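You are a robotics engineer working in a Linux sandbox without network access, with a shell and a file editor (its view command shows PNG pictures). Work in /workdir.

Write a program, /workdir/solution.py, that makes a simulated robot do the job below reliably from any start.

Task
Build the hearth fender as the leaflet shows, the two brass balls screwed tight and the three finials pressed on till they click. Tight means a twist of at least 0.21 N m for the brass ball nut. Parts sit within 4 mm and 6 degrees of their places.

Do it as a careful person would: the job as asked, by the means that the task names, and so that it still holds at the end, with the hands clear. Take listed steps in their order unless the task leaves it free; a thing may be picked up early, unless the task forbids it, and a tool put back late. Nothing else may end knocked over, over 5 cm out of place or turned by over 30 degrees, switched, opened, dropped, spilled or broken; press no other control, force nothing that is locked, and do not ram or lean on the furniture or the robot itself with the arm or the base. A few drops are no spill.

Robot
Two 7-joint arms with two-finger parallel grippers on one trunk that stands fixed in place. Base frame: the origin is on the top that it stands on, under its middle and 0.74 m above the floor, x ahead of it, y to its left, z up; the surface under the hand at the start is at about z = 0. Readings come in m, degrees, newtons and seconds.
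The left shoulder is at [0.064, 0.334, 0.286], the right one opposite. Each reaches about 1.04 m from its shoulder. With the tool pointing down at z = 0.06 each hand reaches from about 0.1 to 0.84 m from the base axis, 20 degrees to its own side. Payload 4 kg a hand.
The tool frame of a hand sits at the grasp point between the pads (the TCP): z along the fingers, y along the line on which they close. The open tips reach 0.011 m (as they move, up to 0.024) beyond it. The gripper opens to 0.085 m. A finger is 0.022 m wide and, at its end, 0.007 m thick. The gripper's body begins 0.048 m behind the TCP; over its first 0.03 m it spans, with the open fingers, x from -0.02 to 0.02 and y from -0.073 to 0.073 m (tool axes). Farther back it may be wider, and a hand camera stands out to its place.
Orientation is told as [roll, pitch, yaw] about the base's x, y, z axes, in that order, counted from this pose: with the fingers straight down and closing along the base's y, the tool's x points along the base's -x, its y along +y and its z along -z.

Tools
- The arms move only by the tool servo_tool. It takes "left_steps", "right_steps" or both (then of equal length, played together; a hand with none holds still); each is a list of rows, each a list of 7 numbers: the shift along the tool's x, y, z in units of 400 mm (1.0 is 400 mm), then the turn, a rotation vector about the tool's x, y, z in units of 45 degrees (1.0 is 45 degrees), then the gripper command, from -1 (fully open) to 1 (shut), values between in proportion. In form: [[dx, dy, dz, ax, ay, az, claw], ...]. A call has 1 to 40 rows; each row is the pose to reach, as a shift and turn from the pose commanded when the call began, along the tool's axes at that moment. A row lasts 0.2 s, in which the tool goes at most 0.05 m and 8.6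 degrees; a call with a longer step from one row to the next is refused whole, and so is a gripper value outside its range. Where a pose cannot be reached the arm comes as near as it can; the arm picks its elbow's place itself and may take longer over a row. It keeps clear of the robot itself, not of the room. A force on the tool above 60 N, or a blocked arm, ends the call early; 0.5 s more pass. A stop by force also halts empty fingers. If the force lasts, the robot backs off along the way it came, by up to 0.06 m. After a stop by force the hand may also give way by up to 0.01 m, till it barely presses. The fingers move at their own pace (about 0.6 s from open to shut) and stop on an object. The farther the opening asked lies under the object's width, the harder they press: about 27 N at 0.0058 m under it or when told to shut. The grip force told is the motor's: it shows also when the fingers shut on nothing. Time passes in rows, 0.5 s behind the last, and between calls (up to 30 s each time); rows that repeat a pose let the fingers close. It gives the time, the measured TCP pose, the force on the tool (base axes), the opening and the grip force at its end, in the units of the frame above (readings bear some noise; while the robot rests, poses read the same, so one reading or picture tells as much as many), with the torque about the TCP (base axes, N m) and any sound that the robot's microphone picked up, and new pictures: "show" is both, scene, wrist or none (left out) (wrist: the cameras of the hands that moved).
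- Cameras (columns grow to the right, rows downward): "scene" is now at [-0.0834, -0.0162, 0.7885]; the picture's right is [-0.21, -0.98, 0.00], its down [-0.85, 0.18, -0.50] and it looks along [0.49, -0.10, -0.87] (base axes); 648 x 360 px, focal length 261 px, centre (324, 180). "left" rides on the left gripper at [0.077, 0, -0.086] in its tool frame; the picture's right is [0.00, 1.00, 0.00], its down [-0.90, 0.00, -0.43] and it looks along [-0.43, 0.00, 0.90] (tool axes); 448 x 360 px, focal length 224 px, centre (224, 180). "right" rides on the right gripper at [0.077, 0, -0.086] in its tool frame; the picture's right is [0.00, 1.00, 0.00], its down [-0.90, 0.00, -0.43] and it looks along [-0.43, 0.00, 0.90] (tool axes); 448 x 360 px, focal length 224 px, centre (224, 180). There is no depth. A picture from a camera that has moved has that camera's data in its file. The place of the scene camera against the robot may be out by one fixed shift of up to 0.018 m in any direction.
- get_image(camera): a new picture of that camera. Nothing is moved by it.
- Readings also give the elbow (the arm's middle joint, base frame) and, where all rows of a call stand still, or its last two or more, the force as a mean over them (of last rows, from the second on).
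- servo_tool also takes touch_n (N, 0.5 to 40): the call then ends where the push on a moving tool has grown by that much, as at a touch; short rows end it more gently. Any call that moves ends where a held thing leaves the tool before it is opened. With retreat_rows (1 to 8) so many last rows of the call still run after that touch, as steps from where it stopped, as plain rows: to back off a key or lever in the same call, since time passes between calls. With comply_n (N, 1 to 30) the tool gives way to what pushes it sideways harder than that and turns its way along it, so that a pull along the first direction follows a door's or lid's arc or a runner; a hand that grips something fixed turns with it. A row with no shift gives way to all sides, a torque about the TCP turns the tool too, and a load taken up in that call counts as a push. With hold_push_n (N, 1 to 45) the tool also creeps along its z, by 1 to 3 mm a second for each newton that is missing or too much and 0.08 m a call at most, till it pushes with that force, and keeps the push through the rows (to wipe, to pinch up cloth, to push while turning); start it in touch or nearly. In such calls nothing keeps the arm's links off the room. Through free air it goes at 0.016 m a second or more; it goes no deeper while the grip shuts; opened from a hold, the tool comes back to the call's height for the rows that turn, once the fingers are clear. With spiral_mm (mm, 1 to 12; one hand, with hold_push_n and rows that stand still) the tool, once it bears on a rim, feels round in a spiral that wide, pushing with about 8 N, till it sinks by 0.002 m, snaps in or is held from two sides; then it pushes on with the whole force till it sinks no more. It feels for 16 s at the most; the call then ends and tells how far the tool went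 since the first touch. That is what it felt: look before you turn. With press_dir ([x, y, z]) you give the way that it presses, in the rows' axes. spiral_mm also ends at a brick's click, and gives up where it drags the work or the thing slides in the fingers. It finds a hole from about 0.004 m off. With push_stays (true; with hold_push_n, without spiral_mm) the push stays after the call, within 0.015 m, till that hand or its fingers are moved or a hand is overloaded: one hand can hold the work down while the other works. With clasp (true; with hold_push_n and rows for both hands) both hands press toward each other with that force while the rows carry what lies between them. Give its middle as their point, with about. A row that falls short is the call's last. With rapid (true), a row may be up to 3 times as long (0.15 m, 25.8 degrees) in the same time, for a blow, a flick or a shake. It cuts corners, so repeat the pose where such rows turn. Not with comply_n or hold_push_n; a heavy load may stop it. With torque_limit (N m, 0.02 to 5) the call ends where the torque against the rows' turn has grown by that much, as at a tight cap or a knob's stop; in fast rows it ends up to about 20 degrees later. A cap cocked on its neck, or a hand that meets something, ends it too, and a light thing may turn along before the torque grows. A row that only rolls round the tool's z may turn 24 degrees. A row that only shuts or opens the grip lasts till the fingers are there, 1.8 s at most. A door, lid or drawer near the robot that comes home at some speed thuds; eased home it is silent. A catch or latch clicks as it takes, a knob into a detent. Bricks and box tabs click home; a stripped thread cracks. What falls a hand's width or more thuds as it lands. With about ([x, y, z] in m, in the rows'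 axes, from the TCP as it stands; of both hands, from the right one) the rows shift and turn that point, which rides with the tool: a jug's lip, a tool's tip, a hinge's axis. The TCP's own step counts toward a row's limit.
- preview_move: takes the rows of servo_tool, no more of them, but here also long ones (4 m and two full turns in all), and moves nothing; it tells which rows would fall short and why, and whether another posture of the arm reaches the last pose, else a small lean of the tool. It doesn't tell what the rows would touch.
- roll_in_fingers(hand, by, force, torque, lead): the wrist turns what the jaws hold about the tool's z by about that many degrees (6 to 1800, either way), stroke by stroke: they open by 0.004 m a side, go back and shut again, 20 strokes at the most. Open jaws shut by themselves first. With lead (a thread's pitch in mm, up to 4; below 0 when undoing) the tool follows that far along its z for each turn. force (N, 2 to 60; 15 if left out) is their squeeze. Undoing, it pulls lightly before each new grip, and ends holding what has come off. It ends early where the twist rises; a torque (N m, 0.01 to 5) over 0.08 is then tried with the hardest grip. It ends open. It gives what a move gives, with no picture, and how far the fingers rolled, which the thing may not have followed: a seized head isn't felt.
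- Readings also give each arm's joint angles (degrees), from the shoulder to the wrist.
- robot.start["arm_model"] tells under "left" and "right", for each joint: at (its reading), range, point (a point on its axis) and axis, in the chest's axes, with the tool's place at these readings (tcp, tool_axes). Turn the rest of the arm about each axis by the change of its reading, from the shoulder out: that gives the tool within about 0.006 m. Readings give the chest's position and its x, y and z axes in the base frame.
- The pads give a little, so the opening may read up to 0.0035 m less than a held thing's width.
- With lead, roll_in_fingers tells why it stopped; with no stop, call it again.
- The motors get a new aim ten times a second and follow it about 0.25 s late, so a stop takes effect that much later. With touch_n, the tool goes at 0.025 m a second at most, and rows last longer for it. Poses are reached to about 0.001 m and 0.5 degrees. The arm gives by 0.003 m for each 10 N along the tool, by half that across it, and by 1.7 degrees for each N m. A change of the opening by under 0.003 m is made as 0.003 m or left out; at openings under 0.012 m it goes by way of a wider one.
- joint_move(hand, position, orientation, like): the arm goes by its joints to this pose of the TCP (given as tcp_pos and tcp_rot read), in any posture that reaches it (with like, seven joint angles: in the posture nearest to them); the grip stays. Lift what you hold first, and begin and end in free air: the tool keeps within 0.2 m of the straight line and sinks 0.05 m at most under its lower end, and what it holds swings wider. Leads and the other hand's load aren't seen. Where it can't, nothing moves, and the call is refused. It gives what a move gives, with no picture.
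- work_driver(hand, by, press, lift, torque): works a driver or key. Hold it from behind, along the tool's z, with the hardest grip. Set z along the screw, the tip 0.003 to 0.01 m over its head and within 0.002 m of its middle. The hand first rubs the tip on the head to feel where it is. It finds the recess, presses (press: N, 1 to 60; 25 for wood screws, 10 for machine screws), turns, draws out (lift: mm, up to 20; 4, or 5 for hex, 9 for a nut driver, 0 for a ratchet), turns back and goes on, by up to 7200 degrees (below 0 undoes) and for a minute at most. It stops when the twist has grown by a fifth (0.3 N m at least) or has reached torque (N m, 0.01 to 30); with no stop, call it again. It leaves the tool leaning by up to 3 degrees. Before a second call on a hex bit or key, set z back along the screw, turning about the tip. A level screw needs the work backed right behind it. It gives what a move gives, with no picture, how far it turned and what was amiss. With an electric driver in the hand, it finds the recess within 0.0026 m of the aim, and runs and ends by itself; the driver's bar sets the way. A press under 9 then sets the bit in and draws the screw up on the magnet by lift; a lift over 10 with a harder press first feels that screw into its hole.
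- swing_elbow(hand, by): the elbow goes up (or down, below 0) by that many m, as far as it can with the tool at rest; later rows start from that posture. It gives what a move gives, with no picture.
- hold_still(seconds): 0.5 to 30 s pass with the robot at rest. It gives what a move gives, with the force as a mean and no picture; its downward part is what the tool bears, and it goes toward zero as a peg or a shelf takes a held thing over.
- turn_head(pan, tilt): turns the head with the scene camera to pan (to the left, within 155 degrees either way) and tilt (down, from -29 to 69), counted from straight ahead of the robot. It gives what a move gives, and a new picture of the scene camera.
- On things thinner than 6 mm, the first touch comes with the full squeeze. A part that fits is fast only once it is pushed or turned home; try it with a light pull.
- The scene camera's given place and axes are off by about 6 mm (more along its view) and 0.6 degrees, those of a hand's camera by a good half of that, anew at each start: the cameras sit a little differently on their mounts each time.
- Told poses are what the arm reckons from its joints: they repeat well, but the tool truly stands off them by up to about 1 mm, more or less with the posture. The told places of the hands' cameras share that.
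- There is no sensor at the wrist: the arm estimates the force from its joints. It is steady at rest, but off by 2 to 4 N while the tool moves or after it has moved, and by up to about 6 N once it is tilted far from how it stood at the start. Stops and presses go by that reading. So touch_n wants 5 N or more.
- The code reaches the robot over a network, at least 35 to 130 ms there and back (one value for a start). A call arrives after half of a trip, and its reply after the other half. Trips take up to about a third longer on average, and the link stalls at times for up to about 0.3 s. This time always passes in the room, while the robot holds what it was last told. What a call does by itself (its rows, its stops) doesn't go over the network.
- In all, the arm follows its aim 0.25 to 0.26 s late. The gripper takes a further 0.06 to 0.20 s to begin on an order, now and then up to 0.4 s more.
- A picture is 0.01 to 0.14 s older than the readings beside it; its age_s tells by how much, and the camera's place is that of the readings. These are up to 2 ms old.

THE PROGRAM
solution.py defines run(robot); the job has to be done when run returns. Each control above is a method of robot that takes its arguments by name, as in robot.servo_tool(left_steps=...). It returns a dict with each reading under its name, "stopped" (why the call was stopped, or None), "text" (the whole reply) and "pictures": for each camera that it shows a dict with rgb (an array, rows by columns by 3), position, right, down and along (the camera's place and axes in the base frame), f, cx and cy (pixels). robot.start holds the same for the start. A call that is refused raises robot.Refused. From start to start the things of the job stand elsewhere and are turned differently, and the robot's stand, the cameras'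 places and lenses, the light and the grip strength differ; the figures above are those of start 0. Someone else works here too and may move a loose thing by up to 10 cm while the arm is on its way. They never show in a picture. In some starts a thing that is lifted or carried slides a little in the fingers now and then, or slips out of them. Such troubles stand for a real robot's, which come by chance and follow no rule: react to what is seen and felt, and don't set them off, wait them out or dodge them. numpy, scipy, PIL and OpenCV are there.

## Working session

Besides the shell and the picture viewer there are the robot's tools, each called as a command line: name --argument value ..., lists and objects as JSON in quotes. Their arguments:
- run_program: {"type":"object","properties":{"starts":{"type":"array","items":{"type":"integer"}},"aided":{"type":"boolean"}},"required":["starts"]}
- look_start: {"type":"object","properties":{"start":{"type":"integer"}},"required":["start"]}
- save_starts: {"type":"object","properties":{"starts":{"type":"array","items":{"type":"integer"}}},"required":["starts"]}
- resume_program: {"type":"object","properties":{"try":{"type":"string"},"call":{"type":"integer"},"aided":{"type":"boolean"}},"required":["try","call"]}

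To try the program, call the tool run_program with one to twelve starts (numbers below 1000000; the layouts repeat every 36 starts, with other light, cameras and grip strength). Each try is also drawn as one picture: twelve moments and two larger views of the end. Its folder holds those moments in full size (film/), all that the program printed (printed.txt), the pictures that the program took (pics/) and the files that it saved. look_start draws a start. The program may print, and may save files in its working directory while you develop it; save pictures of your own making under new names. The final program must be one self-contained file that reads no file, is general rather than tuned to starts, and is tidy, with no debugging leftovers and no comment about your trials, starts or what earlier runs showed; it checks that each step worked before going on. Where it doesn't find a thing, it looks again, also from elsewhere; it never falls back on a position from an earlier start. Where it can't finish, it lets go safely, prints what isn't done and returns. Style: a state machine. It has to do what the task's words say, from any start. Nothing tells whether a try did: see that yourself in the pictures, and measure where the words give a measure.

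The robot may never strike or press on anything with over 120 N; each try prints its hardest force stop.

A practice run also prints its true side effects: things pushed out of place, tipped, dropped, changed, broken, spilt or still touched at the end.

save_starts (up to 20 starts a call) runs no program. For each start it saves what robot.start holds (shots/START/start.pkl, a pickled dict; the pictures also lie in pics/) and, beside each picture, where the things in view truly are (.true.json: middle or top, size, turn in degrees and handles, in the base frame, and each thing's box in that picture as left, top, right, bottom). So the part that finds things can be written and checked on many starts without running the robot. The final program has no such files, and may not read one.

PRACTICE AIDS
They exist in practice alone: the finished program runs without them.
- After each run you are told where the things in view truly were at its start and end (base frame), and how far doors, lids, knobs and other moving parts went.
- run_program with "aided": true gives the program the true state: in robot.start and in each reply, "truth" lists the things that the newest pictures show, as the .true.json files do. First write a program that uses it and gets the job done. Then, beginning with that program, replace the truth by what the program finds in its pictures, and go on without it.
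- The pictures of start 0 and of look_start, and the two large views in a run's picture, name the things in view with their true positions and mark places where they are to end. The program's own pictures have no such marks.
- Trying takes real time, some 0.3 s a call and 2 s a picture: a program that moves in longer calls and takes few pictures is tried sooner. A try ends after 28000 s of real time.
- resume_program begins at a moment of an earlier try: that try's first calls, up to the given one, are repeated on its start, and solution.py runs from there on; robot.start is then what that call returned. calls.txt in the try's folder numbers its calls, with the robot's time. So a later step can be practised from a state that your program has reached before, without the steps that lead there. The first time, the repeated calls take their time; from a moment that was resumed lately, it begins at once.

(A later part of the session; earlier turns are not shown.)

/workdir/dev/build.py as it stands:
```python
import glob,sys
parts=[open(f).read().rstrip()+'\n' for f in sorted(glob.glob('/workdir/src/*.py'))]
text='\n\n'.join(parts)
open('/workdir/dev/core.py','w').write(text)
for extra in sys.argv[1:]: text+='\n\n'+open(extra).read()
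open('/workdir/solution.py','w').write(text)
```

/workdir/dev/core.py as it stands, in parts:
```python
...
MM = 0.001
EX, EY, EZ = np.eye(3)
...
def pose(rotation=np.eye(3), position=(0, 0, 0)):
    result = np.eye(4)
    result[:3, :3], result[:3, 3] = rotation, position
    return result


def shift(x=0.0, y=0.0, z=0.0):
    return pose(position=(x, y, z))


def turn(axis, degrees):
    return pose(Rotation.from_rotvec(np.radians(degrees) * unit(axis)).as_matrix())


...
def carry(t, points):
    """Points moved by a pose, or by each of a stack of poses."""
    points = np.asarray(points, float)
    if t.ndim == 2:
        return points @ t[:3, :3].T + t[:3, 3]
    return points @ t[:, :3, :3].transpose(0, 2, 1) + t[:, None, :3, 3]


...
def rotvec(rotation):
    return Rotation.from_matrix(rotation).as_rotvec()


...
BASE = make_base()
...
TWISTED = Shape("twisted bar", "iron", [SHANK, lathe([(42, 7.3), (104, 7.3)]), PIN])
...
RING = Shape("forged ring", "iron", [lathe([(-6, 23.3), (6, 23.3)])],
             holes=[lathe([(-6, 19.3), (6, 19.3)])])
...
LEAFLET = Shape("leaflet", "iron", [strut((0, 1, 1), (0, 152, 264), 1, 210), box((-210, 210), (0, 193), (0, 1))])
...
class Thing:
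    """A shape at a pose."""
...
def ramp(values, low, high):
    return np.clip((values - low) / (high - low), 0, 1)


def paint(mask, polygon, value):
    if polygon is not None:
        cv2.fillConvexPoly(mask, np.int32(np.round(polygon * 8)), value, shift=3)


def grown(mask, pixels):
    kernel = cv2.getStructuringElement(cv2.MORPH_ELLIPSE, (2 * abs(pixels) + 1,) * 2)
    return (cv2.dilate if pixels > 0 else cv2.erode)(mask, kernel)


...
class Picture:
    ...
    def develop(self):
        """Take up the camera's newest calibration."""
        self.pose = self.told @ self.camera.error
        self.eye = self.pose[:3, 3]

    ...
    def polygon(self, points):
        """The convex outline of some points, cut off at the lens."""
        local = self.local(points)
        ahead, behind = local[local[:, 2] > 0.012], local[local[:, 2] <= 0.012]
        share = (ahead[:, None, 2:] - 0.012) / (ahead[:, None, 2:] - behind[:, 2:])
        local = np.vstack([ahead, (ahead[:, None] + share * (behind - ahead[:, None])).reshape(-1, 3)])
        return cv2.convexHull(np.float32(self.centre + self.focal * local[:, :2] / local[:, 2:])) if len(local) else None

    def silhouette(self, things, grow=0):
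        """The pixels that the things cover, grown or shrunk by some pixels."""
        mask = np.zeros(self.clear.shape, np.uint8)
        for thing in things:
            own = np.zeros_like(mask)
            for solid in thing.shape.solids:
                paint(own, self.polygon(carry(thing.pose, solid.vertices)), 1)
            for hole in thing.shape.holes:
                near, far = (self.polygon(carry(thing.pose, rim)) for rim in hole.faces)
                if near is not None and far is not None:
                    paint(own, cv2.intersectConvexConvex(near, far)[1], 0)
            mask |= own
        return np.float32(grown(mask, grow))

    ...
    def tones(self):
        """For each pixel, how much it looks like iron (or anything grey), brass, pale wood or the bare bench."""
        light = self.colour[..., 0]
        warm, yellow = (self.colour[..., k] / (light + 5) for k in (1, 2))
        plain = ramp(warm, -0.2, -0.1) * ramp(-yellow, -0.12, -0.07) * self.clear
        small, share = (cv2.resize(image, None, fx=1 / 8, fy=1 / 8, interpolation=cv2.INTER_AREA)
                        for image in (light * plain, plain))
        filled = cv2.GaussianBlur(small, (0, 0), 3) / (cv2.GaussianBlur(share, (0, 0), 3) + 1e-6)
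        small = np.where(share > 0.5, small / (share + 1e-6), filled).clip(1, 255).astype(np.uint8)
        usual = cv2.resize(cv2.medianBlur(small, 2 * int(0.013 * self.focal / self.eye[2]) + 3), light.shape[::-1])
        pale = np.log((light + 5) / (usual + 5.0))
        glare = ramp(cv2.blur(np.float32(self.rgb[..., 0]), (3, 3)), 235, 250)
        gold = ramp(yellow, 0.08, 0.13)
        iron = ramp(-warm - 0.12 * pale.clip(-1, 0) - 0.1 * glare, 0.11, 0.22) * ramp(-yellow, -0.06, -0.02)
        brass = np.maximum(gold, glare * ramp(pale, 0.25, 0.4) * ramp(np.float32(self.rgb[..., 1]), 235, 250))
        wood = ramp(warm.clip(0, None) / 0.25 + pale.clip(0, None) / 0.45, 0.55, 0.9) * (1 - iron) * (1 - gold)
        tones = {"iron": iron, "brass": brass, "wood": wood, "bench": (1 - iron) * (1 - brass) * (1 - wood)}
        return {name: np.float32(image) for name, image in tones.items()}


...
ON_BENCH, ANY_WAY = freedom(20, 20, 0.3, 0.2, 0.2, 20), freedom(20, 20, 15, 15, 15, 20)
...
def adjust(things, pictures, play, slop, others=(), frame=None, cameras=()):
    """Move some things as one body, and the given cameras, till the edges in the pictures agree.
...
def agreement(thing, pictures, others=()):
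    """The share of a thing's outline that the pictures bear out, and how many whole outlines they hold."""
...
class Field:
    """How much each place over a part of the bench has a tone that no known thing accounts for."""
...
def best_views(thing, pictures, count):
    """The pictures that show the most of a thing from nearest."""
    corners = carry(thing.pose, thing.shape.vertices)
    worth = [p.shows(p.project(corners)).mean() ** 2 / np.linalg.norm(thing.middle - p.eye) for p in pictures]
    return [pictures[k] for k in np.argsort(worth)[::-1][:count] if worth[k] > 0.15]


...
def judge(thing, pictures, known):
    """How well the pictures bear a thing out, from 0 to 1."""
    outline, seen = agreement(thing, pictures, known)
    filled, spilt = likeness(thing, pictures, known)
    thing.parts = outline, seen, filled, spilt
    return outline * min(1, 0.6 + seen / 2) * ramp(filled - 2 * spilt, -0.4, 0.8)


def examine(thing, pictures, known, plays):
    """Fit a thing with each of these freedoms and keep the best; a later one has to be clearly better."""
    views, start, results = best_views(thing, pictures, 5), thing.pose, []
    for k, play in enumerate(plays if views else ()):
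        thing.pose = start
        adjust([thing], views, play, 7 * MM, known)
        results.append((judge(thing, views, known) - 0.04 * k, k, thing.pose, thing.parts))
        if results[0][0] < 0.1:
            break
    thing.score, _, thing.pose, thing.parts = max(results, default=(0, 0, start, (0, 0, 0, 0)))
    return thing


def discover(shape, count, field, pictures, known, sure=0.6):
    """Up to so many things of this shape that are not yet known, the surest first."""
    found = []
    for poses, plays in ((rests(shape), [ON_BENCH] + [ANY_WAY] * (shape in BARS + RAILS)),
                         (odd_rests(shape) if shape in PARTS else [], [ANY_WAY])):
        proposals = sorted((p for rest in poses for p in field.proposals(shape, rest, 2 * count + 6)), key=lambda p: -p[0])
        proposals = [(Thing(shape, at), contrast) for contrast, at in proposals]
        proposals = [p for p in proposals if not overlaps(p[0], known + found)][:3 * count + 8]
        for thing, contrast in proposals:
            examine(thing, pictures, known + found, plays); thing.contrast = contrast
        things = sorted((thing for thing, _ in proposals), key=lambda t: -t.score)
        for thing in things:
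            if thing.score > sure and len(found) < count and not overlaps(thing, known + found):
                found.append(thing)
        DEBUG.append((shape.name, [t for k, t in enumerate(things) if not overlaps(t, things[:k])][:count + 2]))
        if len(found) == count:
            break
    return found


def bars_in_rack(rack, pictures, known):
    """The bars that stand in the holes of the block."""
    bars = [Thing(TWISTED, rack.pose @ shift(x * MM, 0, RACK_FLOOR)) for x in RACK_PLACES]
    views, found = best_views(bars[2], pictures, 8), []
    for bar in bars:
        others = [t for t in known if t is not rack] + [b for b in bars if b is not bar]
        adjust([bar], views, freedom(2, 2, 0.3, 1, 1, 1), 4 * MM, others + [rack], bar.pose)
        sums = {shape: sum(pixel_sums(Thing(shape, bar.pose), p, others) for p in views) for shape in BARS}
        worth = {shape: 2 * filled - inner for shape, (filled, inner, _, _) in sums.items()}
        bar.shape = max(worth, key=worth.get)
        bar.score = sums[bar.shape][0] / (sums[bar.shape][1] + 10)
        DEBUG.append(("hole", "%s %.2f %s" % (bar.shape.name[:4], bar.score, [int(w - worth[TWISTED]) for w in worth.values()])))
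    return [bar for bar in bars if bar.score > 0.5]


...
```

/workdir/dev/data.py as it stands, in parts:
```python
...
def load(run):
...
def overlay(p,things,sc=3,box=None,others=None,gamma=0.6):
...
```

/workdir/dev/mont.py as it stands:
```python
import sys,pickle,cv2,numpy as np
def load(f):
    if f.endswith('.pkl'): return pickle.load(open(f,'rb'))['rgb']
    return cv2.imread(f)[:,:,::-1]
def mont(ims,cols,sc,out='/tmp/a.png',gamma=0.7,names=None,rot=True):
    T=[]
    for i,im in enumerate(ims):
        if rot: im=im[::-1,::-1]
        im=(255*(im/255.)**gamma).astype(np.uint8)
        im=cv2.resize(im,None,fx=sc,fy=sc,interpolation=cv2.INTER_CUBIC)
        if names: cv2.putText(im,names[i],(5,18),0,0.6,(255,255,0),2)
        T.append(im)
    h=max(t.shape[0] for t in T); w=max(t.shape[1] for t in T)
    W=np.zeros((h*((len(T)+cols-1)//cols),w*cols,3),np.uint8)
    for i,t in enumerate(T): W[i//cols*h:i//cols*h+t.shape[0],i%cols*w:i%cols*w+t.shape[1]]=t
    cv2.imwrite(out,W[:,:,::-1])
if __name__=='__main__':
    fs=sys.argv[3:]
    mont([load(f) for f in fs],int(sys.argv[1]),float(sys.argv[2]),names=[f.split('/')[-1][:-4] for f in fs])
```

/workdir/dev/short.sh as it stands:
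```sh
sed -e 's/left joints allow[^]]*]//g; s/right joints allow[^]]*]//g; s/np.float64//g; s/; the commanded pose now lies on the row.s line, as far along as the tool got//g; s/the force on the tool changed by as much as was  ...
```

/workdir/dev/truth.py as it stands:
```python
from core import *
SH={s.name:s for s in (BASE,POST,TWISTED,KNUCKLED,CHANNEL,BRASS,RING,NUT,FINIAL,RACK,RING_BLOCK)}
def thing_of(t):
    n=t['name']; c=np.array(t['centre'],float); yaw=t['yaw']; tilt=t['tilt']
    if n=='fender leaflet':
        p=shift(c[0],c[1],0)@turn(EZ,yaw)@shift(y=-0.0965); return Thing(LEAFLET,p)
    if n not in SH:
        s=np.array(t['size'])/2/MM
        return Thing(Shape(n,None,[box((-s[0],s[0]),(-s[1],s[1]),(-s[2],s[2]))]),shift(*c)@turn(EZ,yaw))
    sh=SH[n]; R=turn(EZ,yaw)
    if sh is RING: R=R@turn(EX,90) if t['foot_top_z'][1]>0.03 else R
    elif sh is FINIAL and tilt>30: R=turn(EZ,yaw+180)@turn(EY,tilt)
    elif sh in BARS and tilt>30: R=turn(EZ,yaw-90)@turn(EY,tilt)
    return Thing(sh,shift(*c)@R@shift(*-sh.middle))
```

View /tmp/a.png

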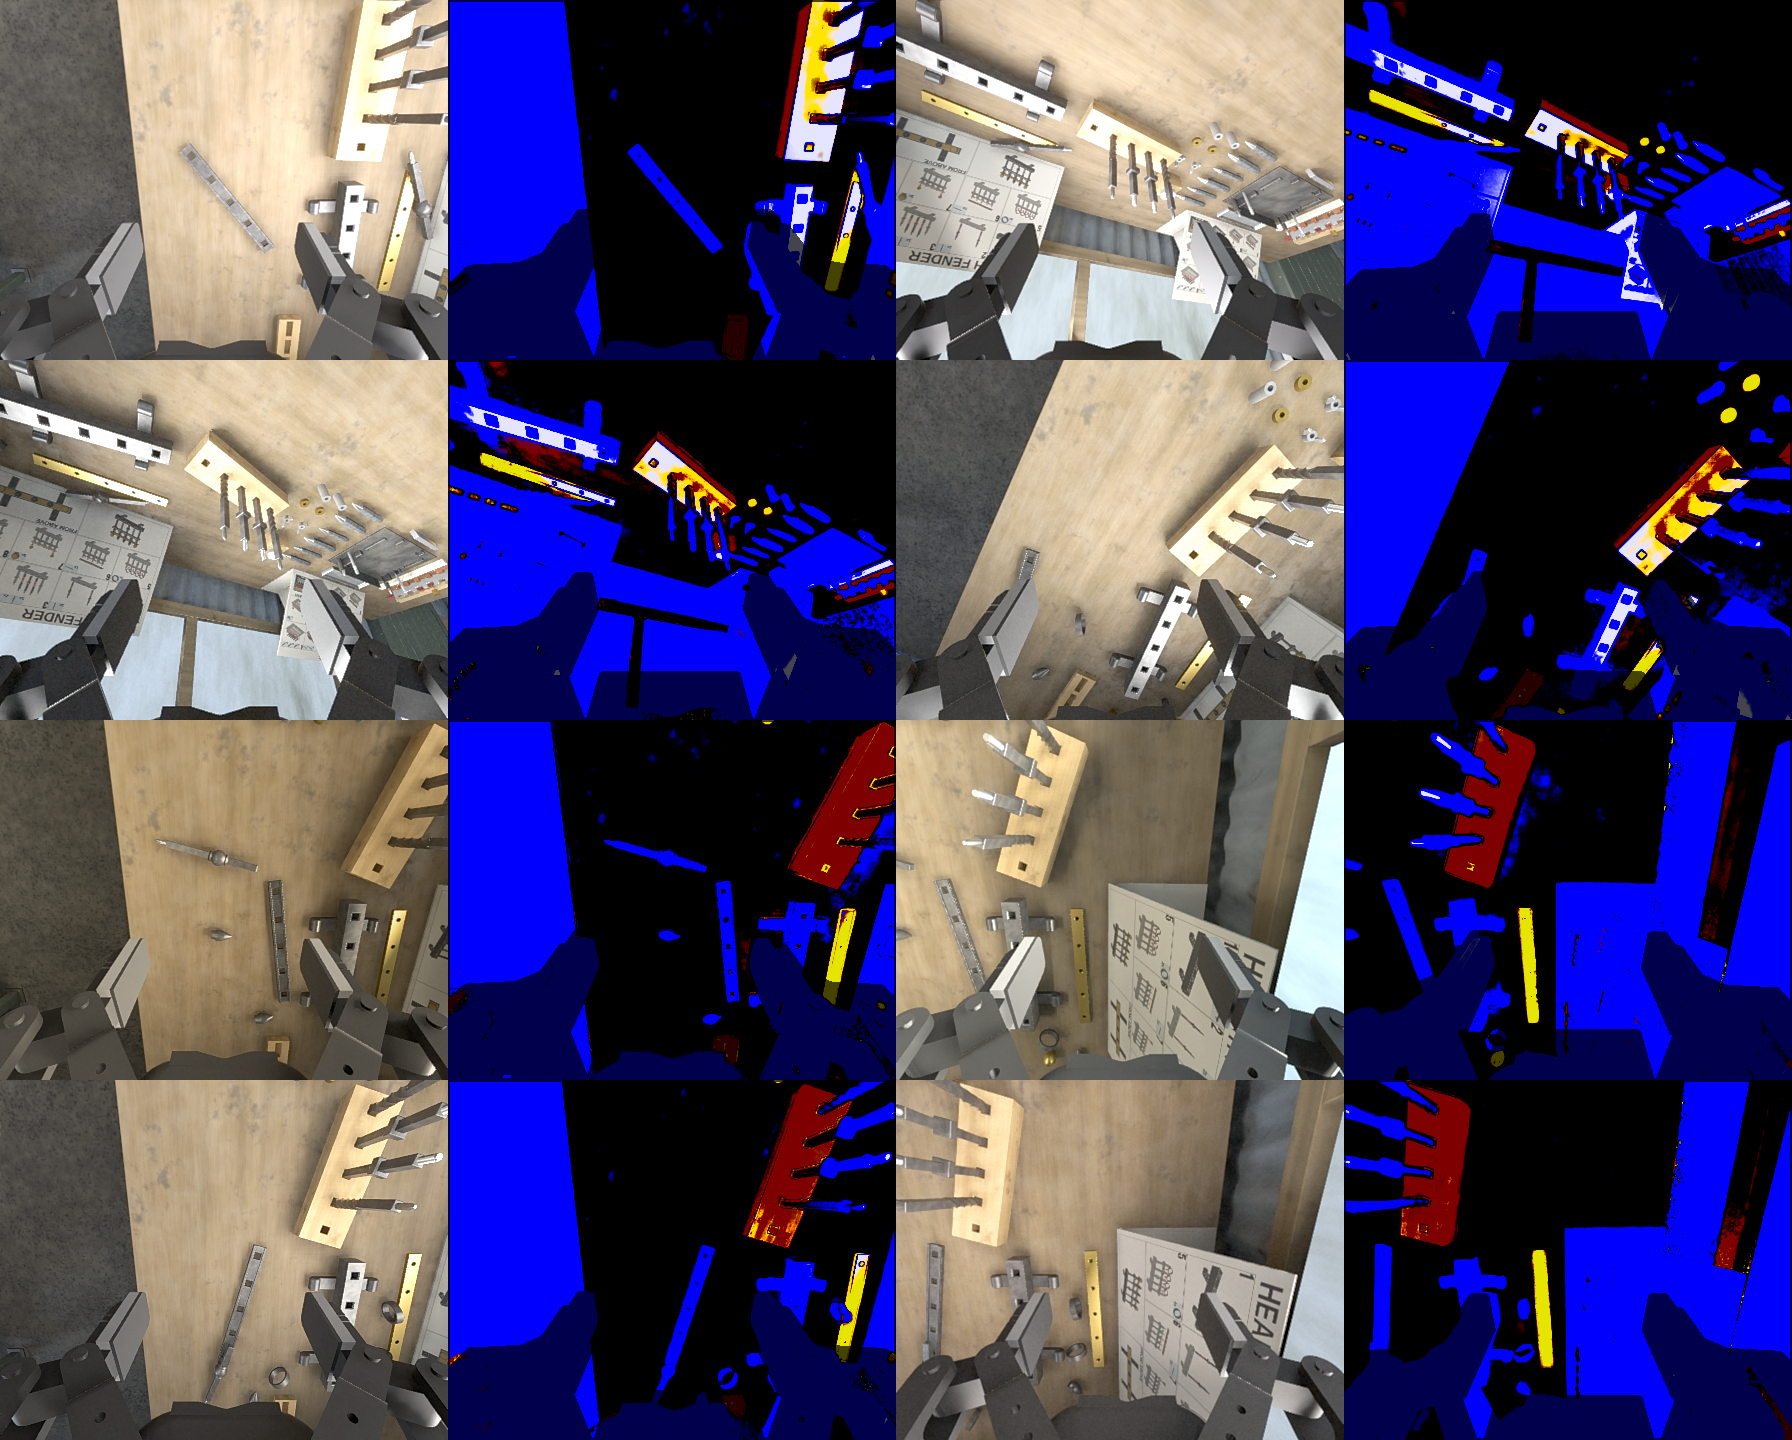

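```bash
cd /workdir; python3 - <<'E'
p='src/c1_pictures.py'; s=open(p).read()
s=s.replace('''        tones = {"iron"''','''        wood = np.maximum(wood, glare * ramp(pale, 0.15, 0.3))
        tones = {"iron"''')
s=s.replace('''                    paint(own, cv2.intersectConvexConvex(near, far)[1], 0)
''','''                    own &= 1 - painted(own, near) * painted(own, far)
''').replace('''                paint(own, self.polygon(carry(thing.pose, solid.vertices)), 1)
''','''                own |= painted(own, self.polygon(carry(thing.pose, solid.vertices)))
''').replace('''                if near is not None and far is not None:
    ''','')
a=s.index('def paint('); b=s.index('def grown(')
s=s[:a]+'''def painted(like, polygon):
    mask = np.zeros_like(like)
    return mask if polygon is None else cv2.fillConvexPoly(mask, np.int32(np.round(polygon * 8)), 1, shift=3)


'''+s[b:]
open(p,'w').write(s)
p='src/c3_search.py'; s=open(p).read()
s=s.replace('''        worth = {shape: 2 * filled - inner for shape, (filled, inner, _, _) in sums.items()}
        bar.shape = max(worth, key=worth.get)
        bar.score = sums[bar.shape][0] / (sums[bar.shape][1] + 10)
''','''        bar.score = sums[TWISTED][0] / (sums[TWISTED][1] + 10)
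        worth = {shape: filled - 0.55 * bar.score * inner for shape, (filled, inner, _, _) in sums.items()}
        bar.shape = max(worth, key=worth.get)
''').replace('if bar.score > 0.5]','if bar.score > 0.25]')
a=s.index('def examine('); b=s.index('def discover(')
s=s[:a]+'''def lookalikes(thing):
    """The thing's pose, and the one turned end for end where that is easily taken for it."""
    lies = abs(thing.pose[2, 2]) < 0.7 and thing.shape is not RING
    flipped = shift(*thing.middle) @ turn(EZ, 180) @ shift(*-thing.middle) @ thing.pose
    return [thing.pose, flipped] if lies or thing.shape is LEAFLET else [thing.pose]


def examine(thing, views, known, plays, slop=7 * MM):
    """Fit a thing with each of these freedoms and keep the best; a later one has to be clearly better."""
    results = []
    for start in lookalikes(thing) if views else ():
        for k, play in enumerate(plays):
            thing.pose = start
            adjust([thing], views, play, slop, known)
            results.append((judge(thing, views, known) - 0.04 * k, len(results), thing.pose, thing.parts))
            if not 0.1 < results[-1][0] < 0.93:
                break
    thing.score, _, thing.pose, thing.parts = max(results, default=(0, 0, thing.pose, (0, 0, 0, 0)))
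    return thing


'''+s[b:]
s=s.replace("examine(thing, pictures, known + found, plays); thing","examine(thing, best_views(thing, pictures, 5), known + found, plays); thing")
open(p,'w').write(s)
E
python3 dev/build.py; export OMP_NUM_THREADS=1 OPENBLAS_NUM_THREADS=1; python3 /tmp/w/t11.py 13 19 26 > /tmp/w/o1 2>&1 & python3 /tmp/w/t11.py 23 29 33 > /tmp/w/o2 2>&1; wait; cat /tmp/w/o1 /tmp/w/o2 | cut -c1-190 | grep -v "ng block\|leaflet  9\|rail [89]\|ball nut"
cat > /tmp/w/v5.py <<'E'
import sys; sys.path[:0]=['/workdir/dev']
from data import *
import core
SH={s.name:s for s in vars(core).values() if isinstance(s,Shape)}
ims=[]
for run in map(int,sys.argv[2:]):
    d,pics,cams=load(run)
    K,E=pickle.load(open(f'/tmp/w/known{run}.pkl','rb')); K=[Thing(SH[n],p) for n,p in K]
    for k in cams: cams[k].error=E[k]
    for p in pics: p.develop()
    t=[thing_of(t) for t in d['truth'] if sys.argv[1] in t['name']][0]
    for p in best_views(t,pics[2:],3): ims.append(overlay(p,K,3,(t.middle,560,420)))
mont(ims,3,1,rot=False,gamma=1)
E
python3 /tmp/w/v5.py knuck 26 29 13
```

```text
== 13 cpu 29.0 ['knuc 0.31 [-52, 0, 268]', 'knuc 0.56 [-7, 0, 54]', 'coll 0.46 [93, 0, 58]', 'knuc 0.48 [53, 0, 79]', 'knuc 0.35 [-5, 0, 30]']
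   leaflet  71[82 97 16](0.51,-0.29) 27[57 96 38](0.40,-0.41)
   ar block 52[59 73 3](0.83,-0.00)
   nel rail 73[73 97 6](4) 26[39 51 5](1.09,0.10)
   ass rail 61[65 77 3](3)
   kled bar 51[68 89 20](3)
   kled bar 63[75 90 14](5) 43[65 65 12](0.99,0.13) 27[47 62 16](0.64,-0.15)
   ged ring 78[83 83 5](0.97,0.10) 76[77 84 3](4) 76[76 85 3](4) 72[88 89 15](1.03,0.10) 67[74 83 7](6) 63[71 84 8](4)
   d finial 94[94 92 2](2) 83[83 83 0](3) 79[83 91 7](3) 57[68 85 12](0.31,-0.03) 52[70 87 19](0.14,-0.02)
== 19 cpu 29.3 ['coll 0.00 [0, 0, 0]', 'twis 0.77 [-70, 0, -133]', 'coll 0.77 [143, 0, -110]', 'coll 0.69 [90, 0, -120]', 'twis 0.51 [-17, 0, -60]']
   ar block 51[56 79 4](0.83,-0.09)
   nel rail 76[76 94 4](3)
   ass rail 77[77 97 1](2)
   kled bar 94[94 91 1](2)
   ged ring 98[98 83 1](1.04,0.11) 97[97 91 0](1) 96[96 89 1](2) 96[96 90 1](1) 95[95 83 1](0.98,0.11) 76[82 81 5](2)
   d finial 97[97 82 0](0.98,-0.01) 92[92 86 2](2) 89[89 91 2](1) 86[86 82 0](1) 48[71 75 17](0.09,0.01)
== 26 cpu 35.8 ['twis 0.63 [-46, 0, -88]', 'coll 0.51 [93, 0, -13]', 'coll 0.58 [82, 0, -36]', 'twis 0.52 [-65, 0, -109]', 'coll 0.07 [9, 0, -10]']
   ar block 50[65 75 11](7)
   nel rail 78[78 98 5](1)
   ass rail 76[76 98 3](0)
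   kled bar 58[66 75 4](0.49,0.34) 52[65 80 8](3) 47[59 72 8](0.24,0.31)
   kled bar 60[66 72 2](0.49,0.31) 58[66 81 8](5) 48[61 75 10](0.24,0.26)
   ged ring 98[98 92 1](1) 97[97 93 1](1) 97[97 88 0](0) 92[92 89 1](0) 53[73 85 19](0.44,0.33) 47[74 69 16](0.34,0.33)
   d finial 99[99 95 0](0) 96[96 92 1](0) 94[94 96 5](0) 87[91 94 10](0.22,0.51) 74[87 91 14](0.44,0.34)
== 23 cpu 25.1 ['twis 0.52 [-52, 0, -116]', 'coll 0.64 [166, 0, -123]', 'coll 0.67 [147, 0, -120]', 'twis 0.55 [-101, 0, -108]', 'coll 0.01 [3, 0, 0]']
   ar block 71[73 76 0](0.82,0.03)
   nel rail 76[76 97 8](2)
   ass rail 76[76 90 2](3)
   kled bar 98[98 96 0](2) 60[81 68 6](0.21,-0.40) 29[47 55 4](1.00,0.11)
   ged ring 97[97 88 0](2) 96[96 95 0](2) 95[95 93 0](2) 91[97 89 8](1.03,0.11) 85[90 83 4](3) 65[72 82 6](0.97,0.11)
   d finial 99[99 95 0](2) 99[99 98 0](3) 95[95 90 1](1) 83[88 84 5](0.99,0.11) 73[80 88 9](0.56,-0.11)
== 29 cpu 32.7 ['twis 0.44 [-43, 0, -82]', 'coll 0.60 [61, 0, -70]', 'coll 0.63 [81, 0, -72]', 'twis 0.58 [-83, 0, -114]', 'coll 0.00 [0, 0, 0]']
   leaflet  63[83 96 23](0.64,0.07)
   ar block 83[86 77 0](0.39,0.38)
   ass rail 79[79 86 1](1)
   kled bar 96[96 93 1](2) 49[60 69 5](0.23,0.70) 45[54 66 3](0.49,0.70)
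   ged ring 98[98 89 0](2) 97[97 87 0](1) 95[95 88 0](1) 94[94 92 0](1) 34[58 69 19](0.34,0.67) 33[57 75 22](0.49,0.73)
   d finial 99[99 96 0](1) 99[99 95 0](0) 98[98 91 0](1) 73[83 88 10](0.24,0.59) 69[79 85 9](0.24,0.53)
== 33 cpu 30.4 ['twis 0.53 [-57, 0, -13]', 'coll 0.56 [45, 0, 22]', 'coll 0.56 [72, 0, -12]', 'knuc 0.48 [-55, 0, 126]', 'knuc 0.36 [-49, 0, 151]']
   ar block 74[78 76 1](0.80,0.04)
   nel rail 77[77 99 6](2) 34[50 65 12](0.51,-0.18) 26[43 46 1](1.08,0.11)
   kled bar 89[93 90 7](2) 25[45 47 5](1.01,0.11)
   ged ring 97[97 91 0](2) 97[97 89 0](2) 97[97 92 1](1) 94[94 90 1](1) 84[90 91 10](1.04,0.11) 63[72 79 7](0.98,0.11)
   d finial 99[99 98 0](1) 98[98 89 0](1) 97[97 95 0](2) 91[91 88 3](0.98,0.11) 75[82 69 0](0.98,-0.01)
```

View /tmp/a.png

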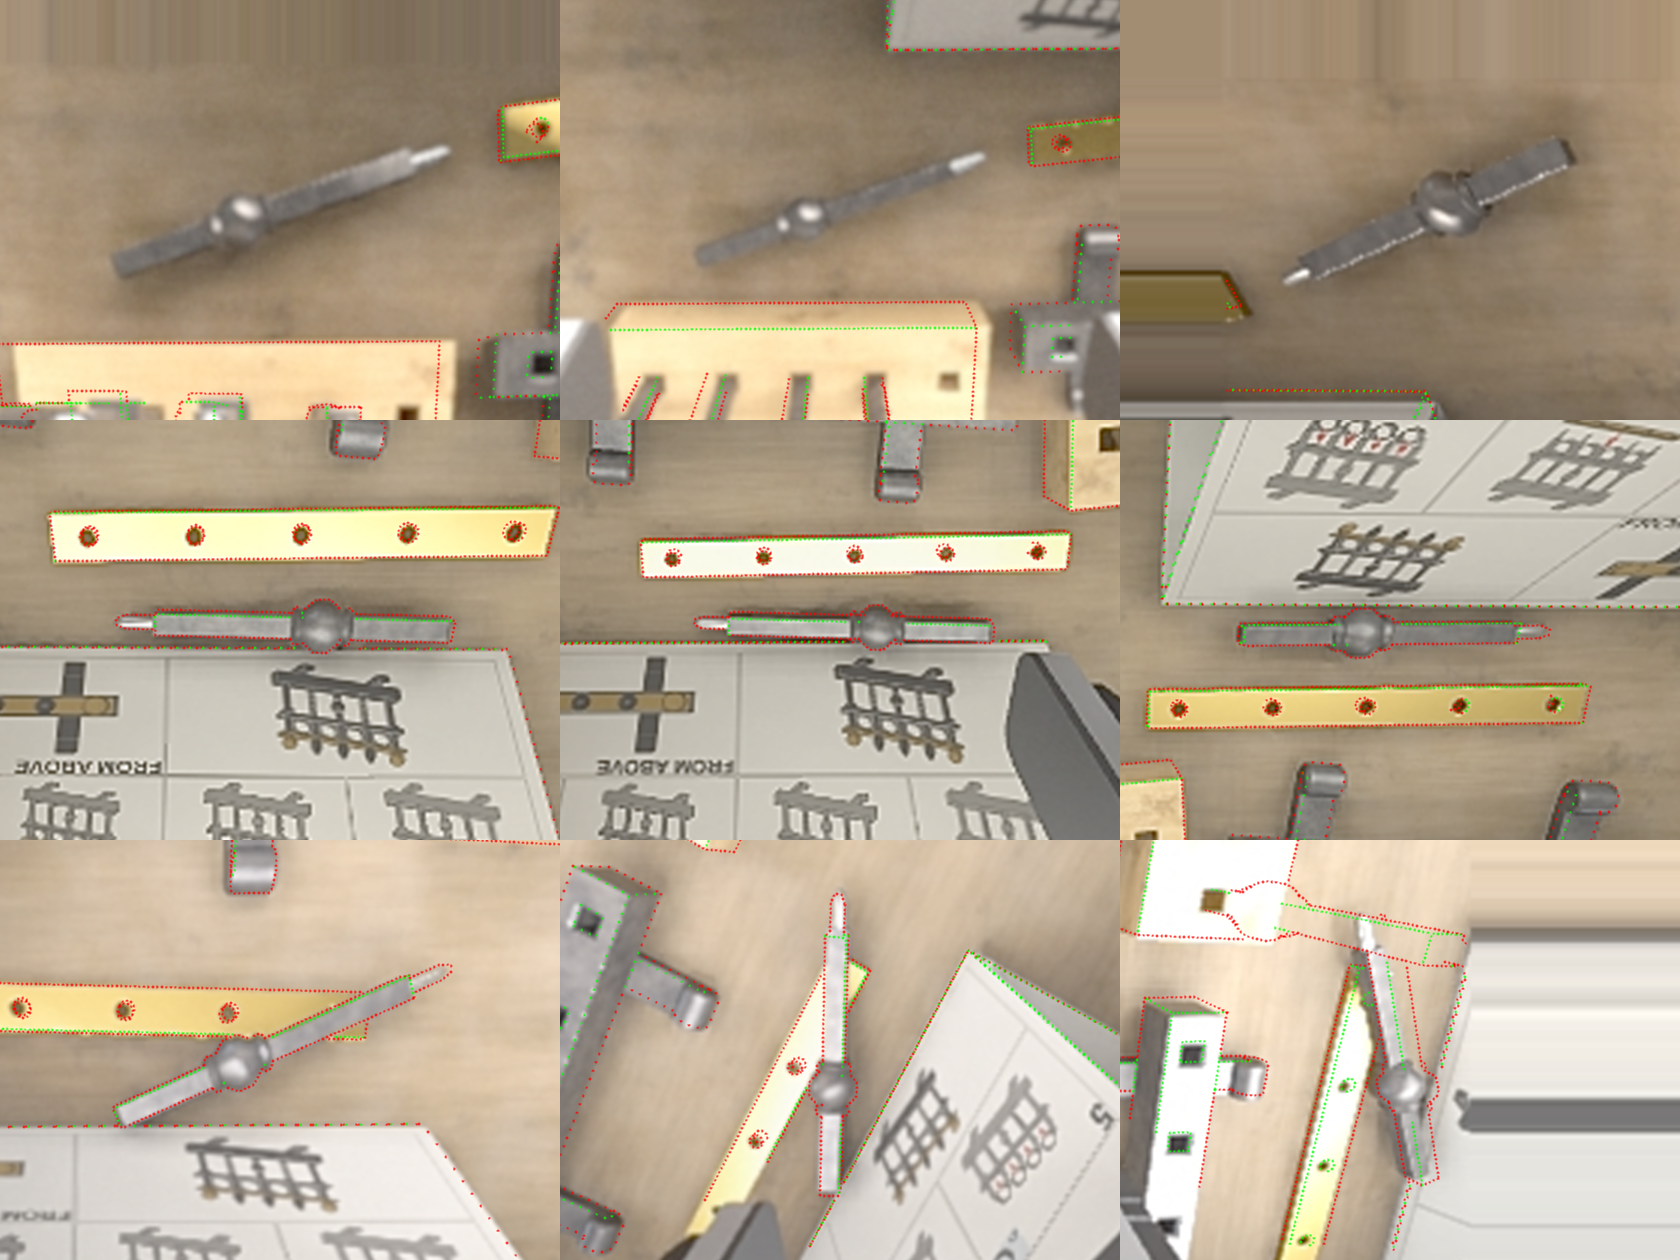

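```bash
cd /workdir; cat > /tmp/w/t13.py <<'E'
import sys,time; sys.path[:0]=['/workdir/dev']
from data import *
import core
for run in map(int,sys.argv[1:]):
    d,pics,cams=load(run); T=[thing_of(t) for t in d['truth']]
    b=d['bench']; W=pics[2:]
    lo,hi=np.array([-0.1,-0.9]),np.array([1.1,0.7])
    F=Field('iron',W,[],b,lo,hi); known=discover(BASE,1,F,W,[],0.3); B=known[0]; P=B.pose
    tb=[t for t in T if t.shape is BASE][0]
    for slop,n in((0.005,9),(0.012,9),(0.012,15)):
        for c in cams.values(): c.error=np.eye(4)
        for p in W: p.develop()
        B.pose=P; V=best_views(B,W,n)
        adjust(known,V,ON_BENCH,slop,cameras=[cams['left'],cams['right']])
        print(run,slop,((P[:3,3]-tb.pose[:3,3])*1000).round(1)[:2],((B.pose[:3,3]-tb.pose[:3,3])*1000).round(1)[:2],[(np.append(cams[k].error[:3,3]*1000,np.degrees(rotvec(cams[k].error[:3,:3])))).round(1).tolist() for k in('left','right')],''.join(p.name[0] for p in V),'%.2f'%agreement(B,V)[0])
E
python3 /tmp/w/t13.py 26 13 19 23
```

```text
26 0.005 [-1.7 -2.6] [0.6 0.6] [[0.0, 0.0, 0.0, 0.0, 0.0, 0.0], [-0.8, -0.5, 2.3, -0.5, 0.2, 0.6]] rrrrrrrrr 0.90
26 0.012 [-1.7 -2.6] [0.7 0.5] [[0.0, 0.0, 0.0, 0.0, 0.0, 0.0], [-0.8, -0.7, 2.1, -0.5, 0.2, 0.6]] rrrrrrrrr 0.91
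26 0.012 [-1.7 -2.6] [0.6 0.5] [[-3.1, -2.1, -0.0, 0.2, -0.1, 0.3], [-0.9, -0.5, 2.2, -0.5, 0.2, 0.6]] rrrrrrrrrrl 0.90
13 0.005 [-0.2  6.4] [-0.5  3.9] [[5.5, 0.4, 1.6, 0.4, -0.7, 0.1], [-5.2, -3.0, -1.2, 0.2, 0.3, 0.4]] llrllrr 0.76
13 0.012 [-0.2  6.4] [-1.8  0.4] [[3.6, -2.6, -1.4, 0.3, -0.3, 0.3], [2.2, -2.1, 1.3, 0.2, -0.2, 0.2]] llrllrr 0.90
13 0.012 [-0.2  6.4] [-1.8  0.4] [[3.6, -2.6, -1.4, 0.3, -0.3, 0.3], [2.2, -2.1, 1.3, 0.2, -0.2, 0.2]] llrllrr 0.90
19 0.005 [1.7 0.9] [ 1.5 -0. ] [[-1.2, -1.9, -3.1, 0.5, 0.0, -0.1], [-2.1, -5.1, 0.1, -0.6, 0.3, 0.2]] rrrrrrl 0.89
19 0.012 [1.7 0.9] [ 1.4 -0.1] [[-1.2, -2.2, -3.2, 0.5, 0.0, -0.0], [-2.1, -5.4, 0.1, -0.6, 0.3, 0.2]] rrrrrrl 0.90
19 0.012 [1.7 0.9] [ 1.4 -0.1] [[-1.2, -2.2, -3.2, 0.5, 0.0, -0.0], [-2.1, -5.4, 0.1, -0.6, 0.3, 0.2]] rrrrrrl 0.90
23 0.005 [-1.7  2.3] [-0.9  2.5] [[-0.2, 1.2, -0.1, 0.1, -0.1, -0.1], [-7.2, -2.3, -5.8, -0.8, 0.3, -0.0]] lllrlrrl 0.95
23 0.012 [-1.7  2.3] [-1.1  2.5] [[-0.0, 1.2, -0.2, 0.1, -0.1, -0.1], [-7.2, -2.2, -7.7, -0.8, 0.1, 0.1]] lllrlrrl 0.96
23 0.012 [-1.7  2.3] [-1.1  2.5] [[-0.0, 1.2, -0.2, 0.1, -0.1, -0.1], [-7.2, -2.2, -7.7, -0.8, 0.1, 0.1]] lllrlrrl 0.96
```

```bash
cd /workdir; sh dev/short.sh runs/013_start0/printed.txt | cut -c1-420 | grep -v "^park\|^   " | sed -n 1,40p; ls runs/011_start0/*.pkl runs/012_start0/*.pkl runs/013_start0/*.pkl | wc -l
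```

```text
plan brass ball nut ((0.67), (0.0), (0.0), array([0.    , 0.    , 0.0334]), (0.01), 0.055, 0.047)
at 350.2 [0.3907, -0.5509, 0.0337] [-0.1, -0.2, -96.0] F [3.1, 1.2, -0.2] M [-0.08, 0.56, 0.07] gap 0.0547 0.0 | 
shut 351.6 [0.3909, -0.5509, 0.0338] [-0.1, -0.2, -96.0] F [3.7, 1.1, -0.3] M [-0.04, 0.54, 0.05] gap 0.0308 26.6 | 
lifted 353.3 [0.3907, -0.5511, 0.0837] [0.0, 0.3, -96.0] F [1.7, 0.8, -2.3] M [-0.13, 0.41, 0.08] gap 0.0308 26.4 | 
over 357.0 [0.3519, -0.2918, 0.2717] [0.2, -0.1, -90.7] F [1.1, -0.5, -3.0] M [0.23, 0.16, -0.11] gap 0.0308 26.9 | 
touch 361.4 [0.3517, -0.2921, 0.2393] [0.1, -0.1, -90.7] F [0.2, 1.4, 0.0] M [-0.04, 0.24, -0.03] gap 0.0308 26.6 | stopped in row 19 (right hand): TOUCH
  part z 0.2059
spiral 378.6 [0.352, -0.2946, 0.2384] [0.5, 0.3, -92.1] F [1.1, 0.0, 4.4] M [0.28, 0.16, -0.01] gap 0.0308 27.0 | the right tool went since the first touch: [0.0001, -0.0024, -0.0007]
  part z 0.205
roll 444.6 [0.3518, -0.2923, 0.2354] [0.5, -0.6, 28.9] F [1.9, 0.4, -1.4] M [0.02, 0.27, -0.07] gap 0.0461 0.1 | fingers rolled: 960.0 / strokes: 6
  part z 0.202
roll 506.5 [0.3537, -0.2911, 0.2327] [0.4, -0.6, 28.7] F [1.9, 1.3, 0.2] M [-0.08, 0.37, -0.03] gap 0.0461 0.1 | fingers rolled: 720.0 / strokes: 5
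  part z 0.1993
roll 563.7 [0.3521, -0.2923, 0.2313] [-0.6, -0.2, 78.8] F [0.4, -1.0, -1.5] M [0.12, 0.0, -0.24] gap 0.0463 0.1 | fingers rolled: 525.0 / strokes: 5 / stopped: the twist at the wrist rose to the torque asked for
  part z 0.1979
open 564.7 [0.3521, -0.2923, 0.2313] [-0.6, -0.2, 78.8] F [0.4, -1.0, -1.6] M [0.12, 0.0, -0.24] gap 0.0463 0.1 | 
back 566.3 [0.351, -0.2921, 0.3011] [-0.7, -0.2, 78.8] F [0.7, 1.2, -1.3] M [-0.21, 0.1, -0.11] gap 0.0463 0.0 | 
plan bud finial ((3.69), (44.0), (45.0), array([-0.0142,  0.    ,  0.0249]), (0.006806595608066159), 0.048, 0.04)
at 583.0 [0.1922, -0.5272, 0.0261] [-0.1, 43.7, 76.0] F [-0.8, 0.0, -2.2] M [-0.07, 0.16, 0.16] gap 0.048 0.1 | 
shut 584.4 [0.1924, -0.5272, 0.0261] [-0.1, 43.7, 76.0] F [-1.1, -0.2, -2.0] M [-0.01, 0.11, 0.18] gap 0.0237 27.1 | 
lifted 586.1 [0.1932, -0.5273, 0.0767] [-0.1, 44.3, 76.1] F [-1.8, -0.4, -2.8] M [-0.17, 0.06, 0.23] gap 0.0237 26.5 | 
over 596.6 [0.3559, -0.0973, 0.2625] [0.3, -44.9, -91.2] F [-2.8, -1.0, -3.3] M [-0.09, -0.2, 0.38] gap 0.0237 27.1 | 
touch 601.9 [0.3555, -0.0979, 0.2249] [-0.6, -45.2, -90.6] F [-2.2, -1.0, -0.9] M [-0.08, -0.14, 0.4] gap 0.0237 26.8 | stopped in row 22 (left hand): TOUCH
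  part z 0.2001
push10 603.7 [0.3566, -0.0985, 0.2242] [0.0, -45.8, -91.0] F [-2.4, -1.5, 9.5] M [-0.11, -0.2, 0.39] gap 0.0237 26.8 | 
  part z 0.1995
push20 605.5 [0.357, -0.0987, 0.2224] [0.2, -46.4, -91.2] F [-2.9, 0.2, 19.1] M [-0.26, -0.06, 0.36] gap 0.0237 26.8 | heard: snap
  part z 0.1979
push30 607.3 [0.3572, -0.0986, 0.2206] [0.1, -46.6, -91.2] F [-4.8, 2.8, 29.6] M [-0.34, 0.08, 0.43] gap 0.0239 26.2 | 
  part z 0.1961
push40 609.0 [0.3572, -0.0985, 0.2205] [0.3, -47.0, -91.4] F [-4.9, 3.9, 38.0] M [-0.4, 0.13, 0.4] gap 0.0239 26.8 | 
  part z 0.1961
open 611.4 [0.3569, -0.0983, 0.2206] [0.2, -47.0, -91.4] F [-2.4, 0.3, -1.8] M [-0.21, -0.15, 0.36] gap 0.0405 0.0 | 
back 613.0 [0.356, -0.0472, 0.2455] [-0.3, -45.3, -90.5] F [-0.7, -0.5, -3.7] M [-0.31, 0.07, 0.02] gap 0.0405 0.0 | 
74
```

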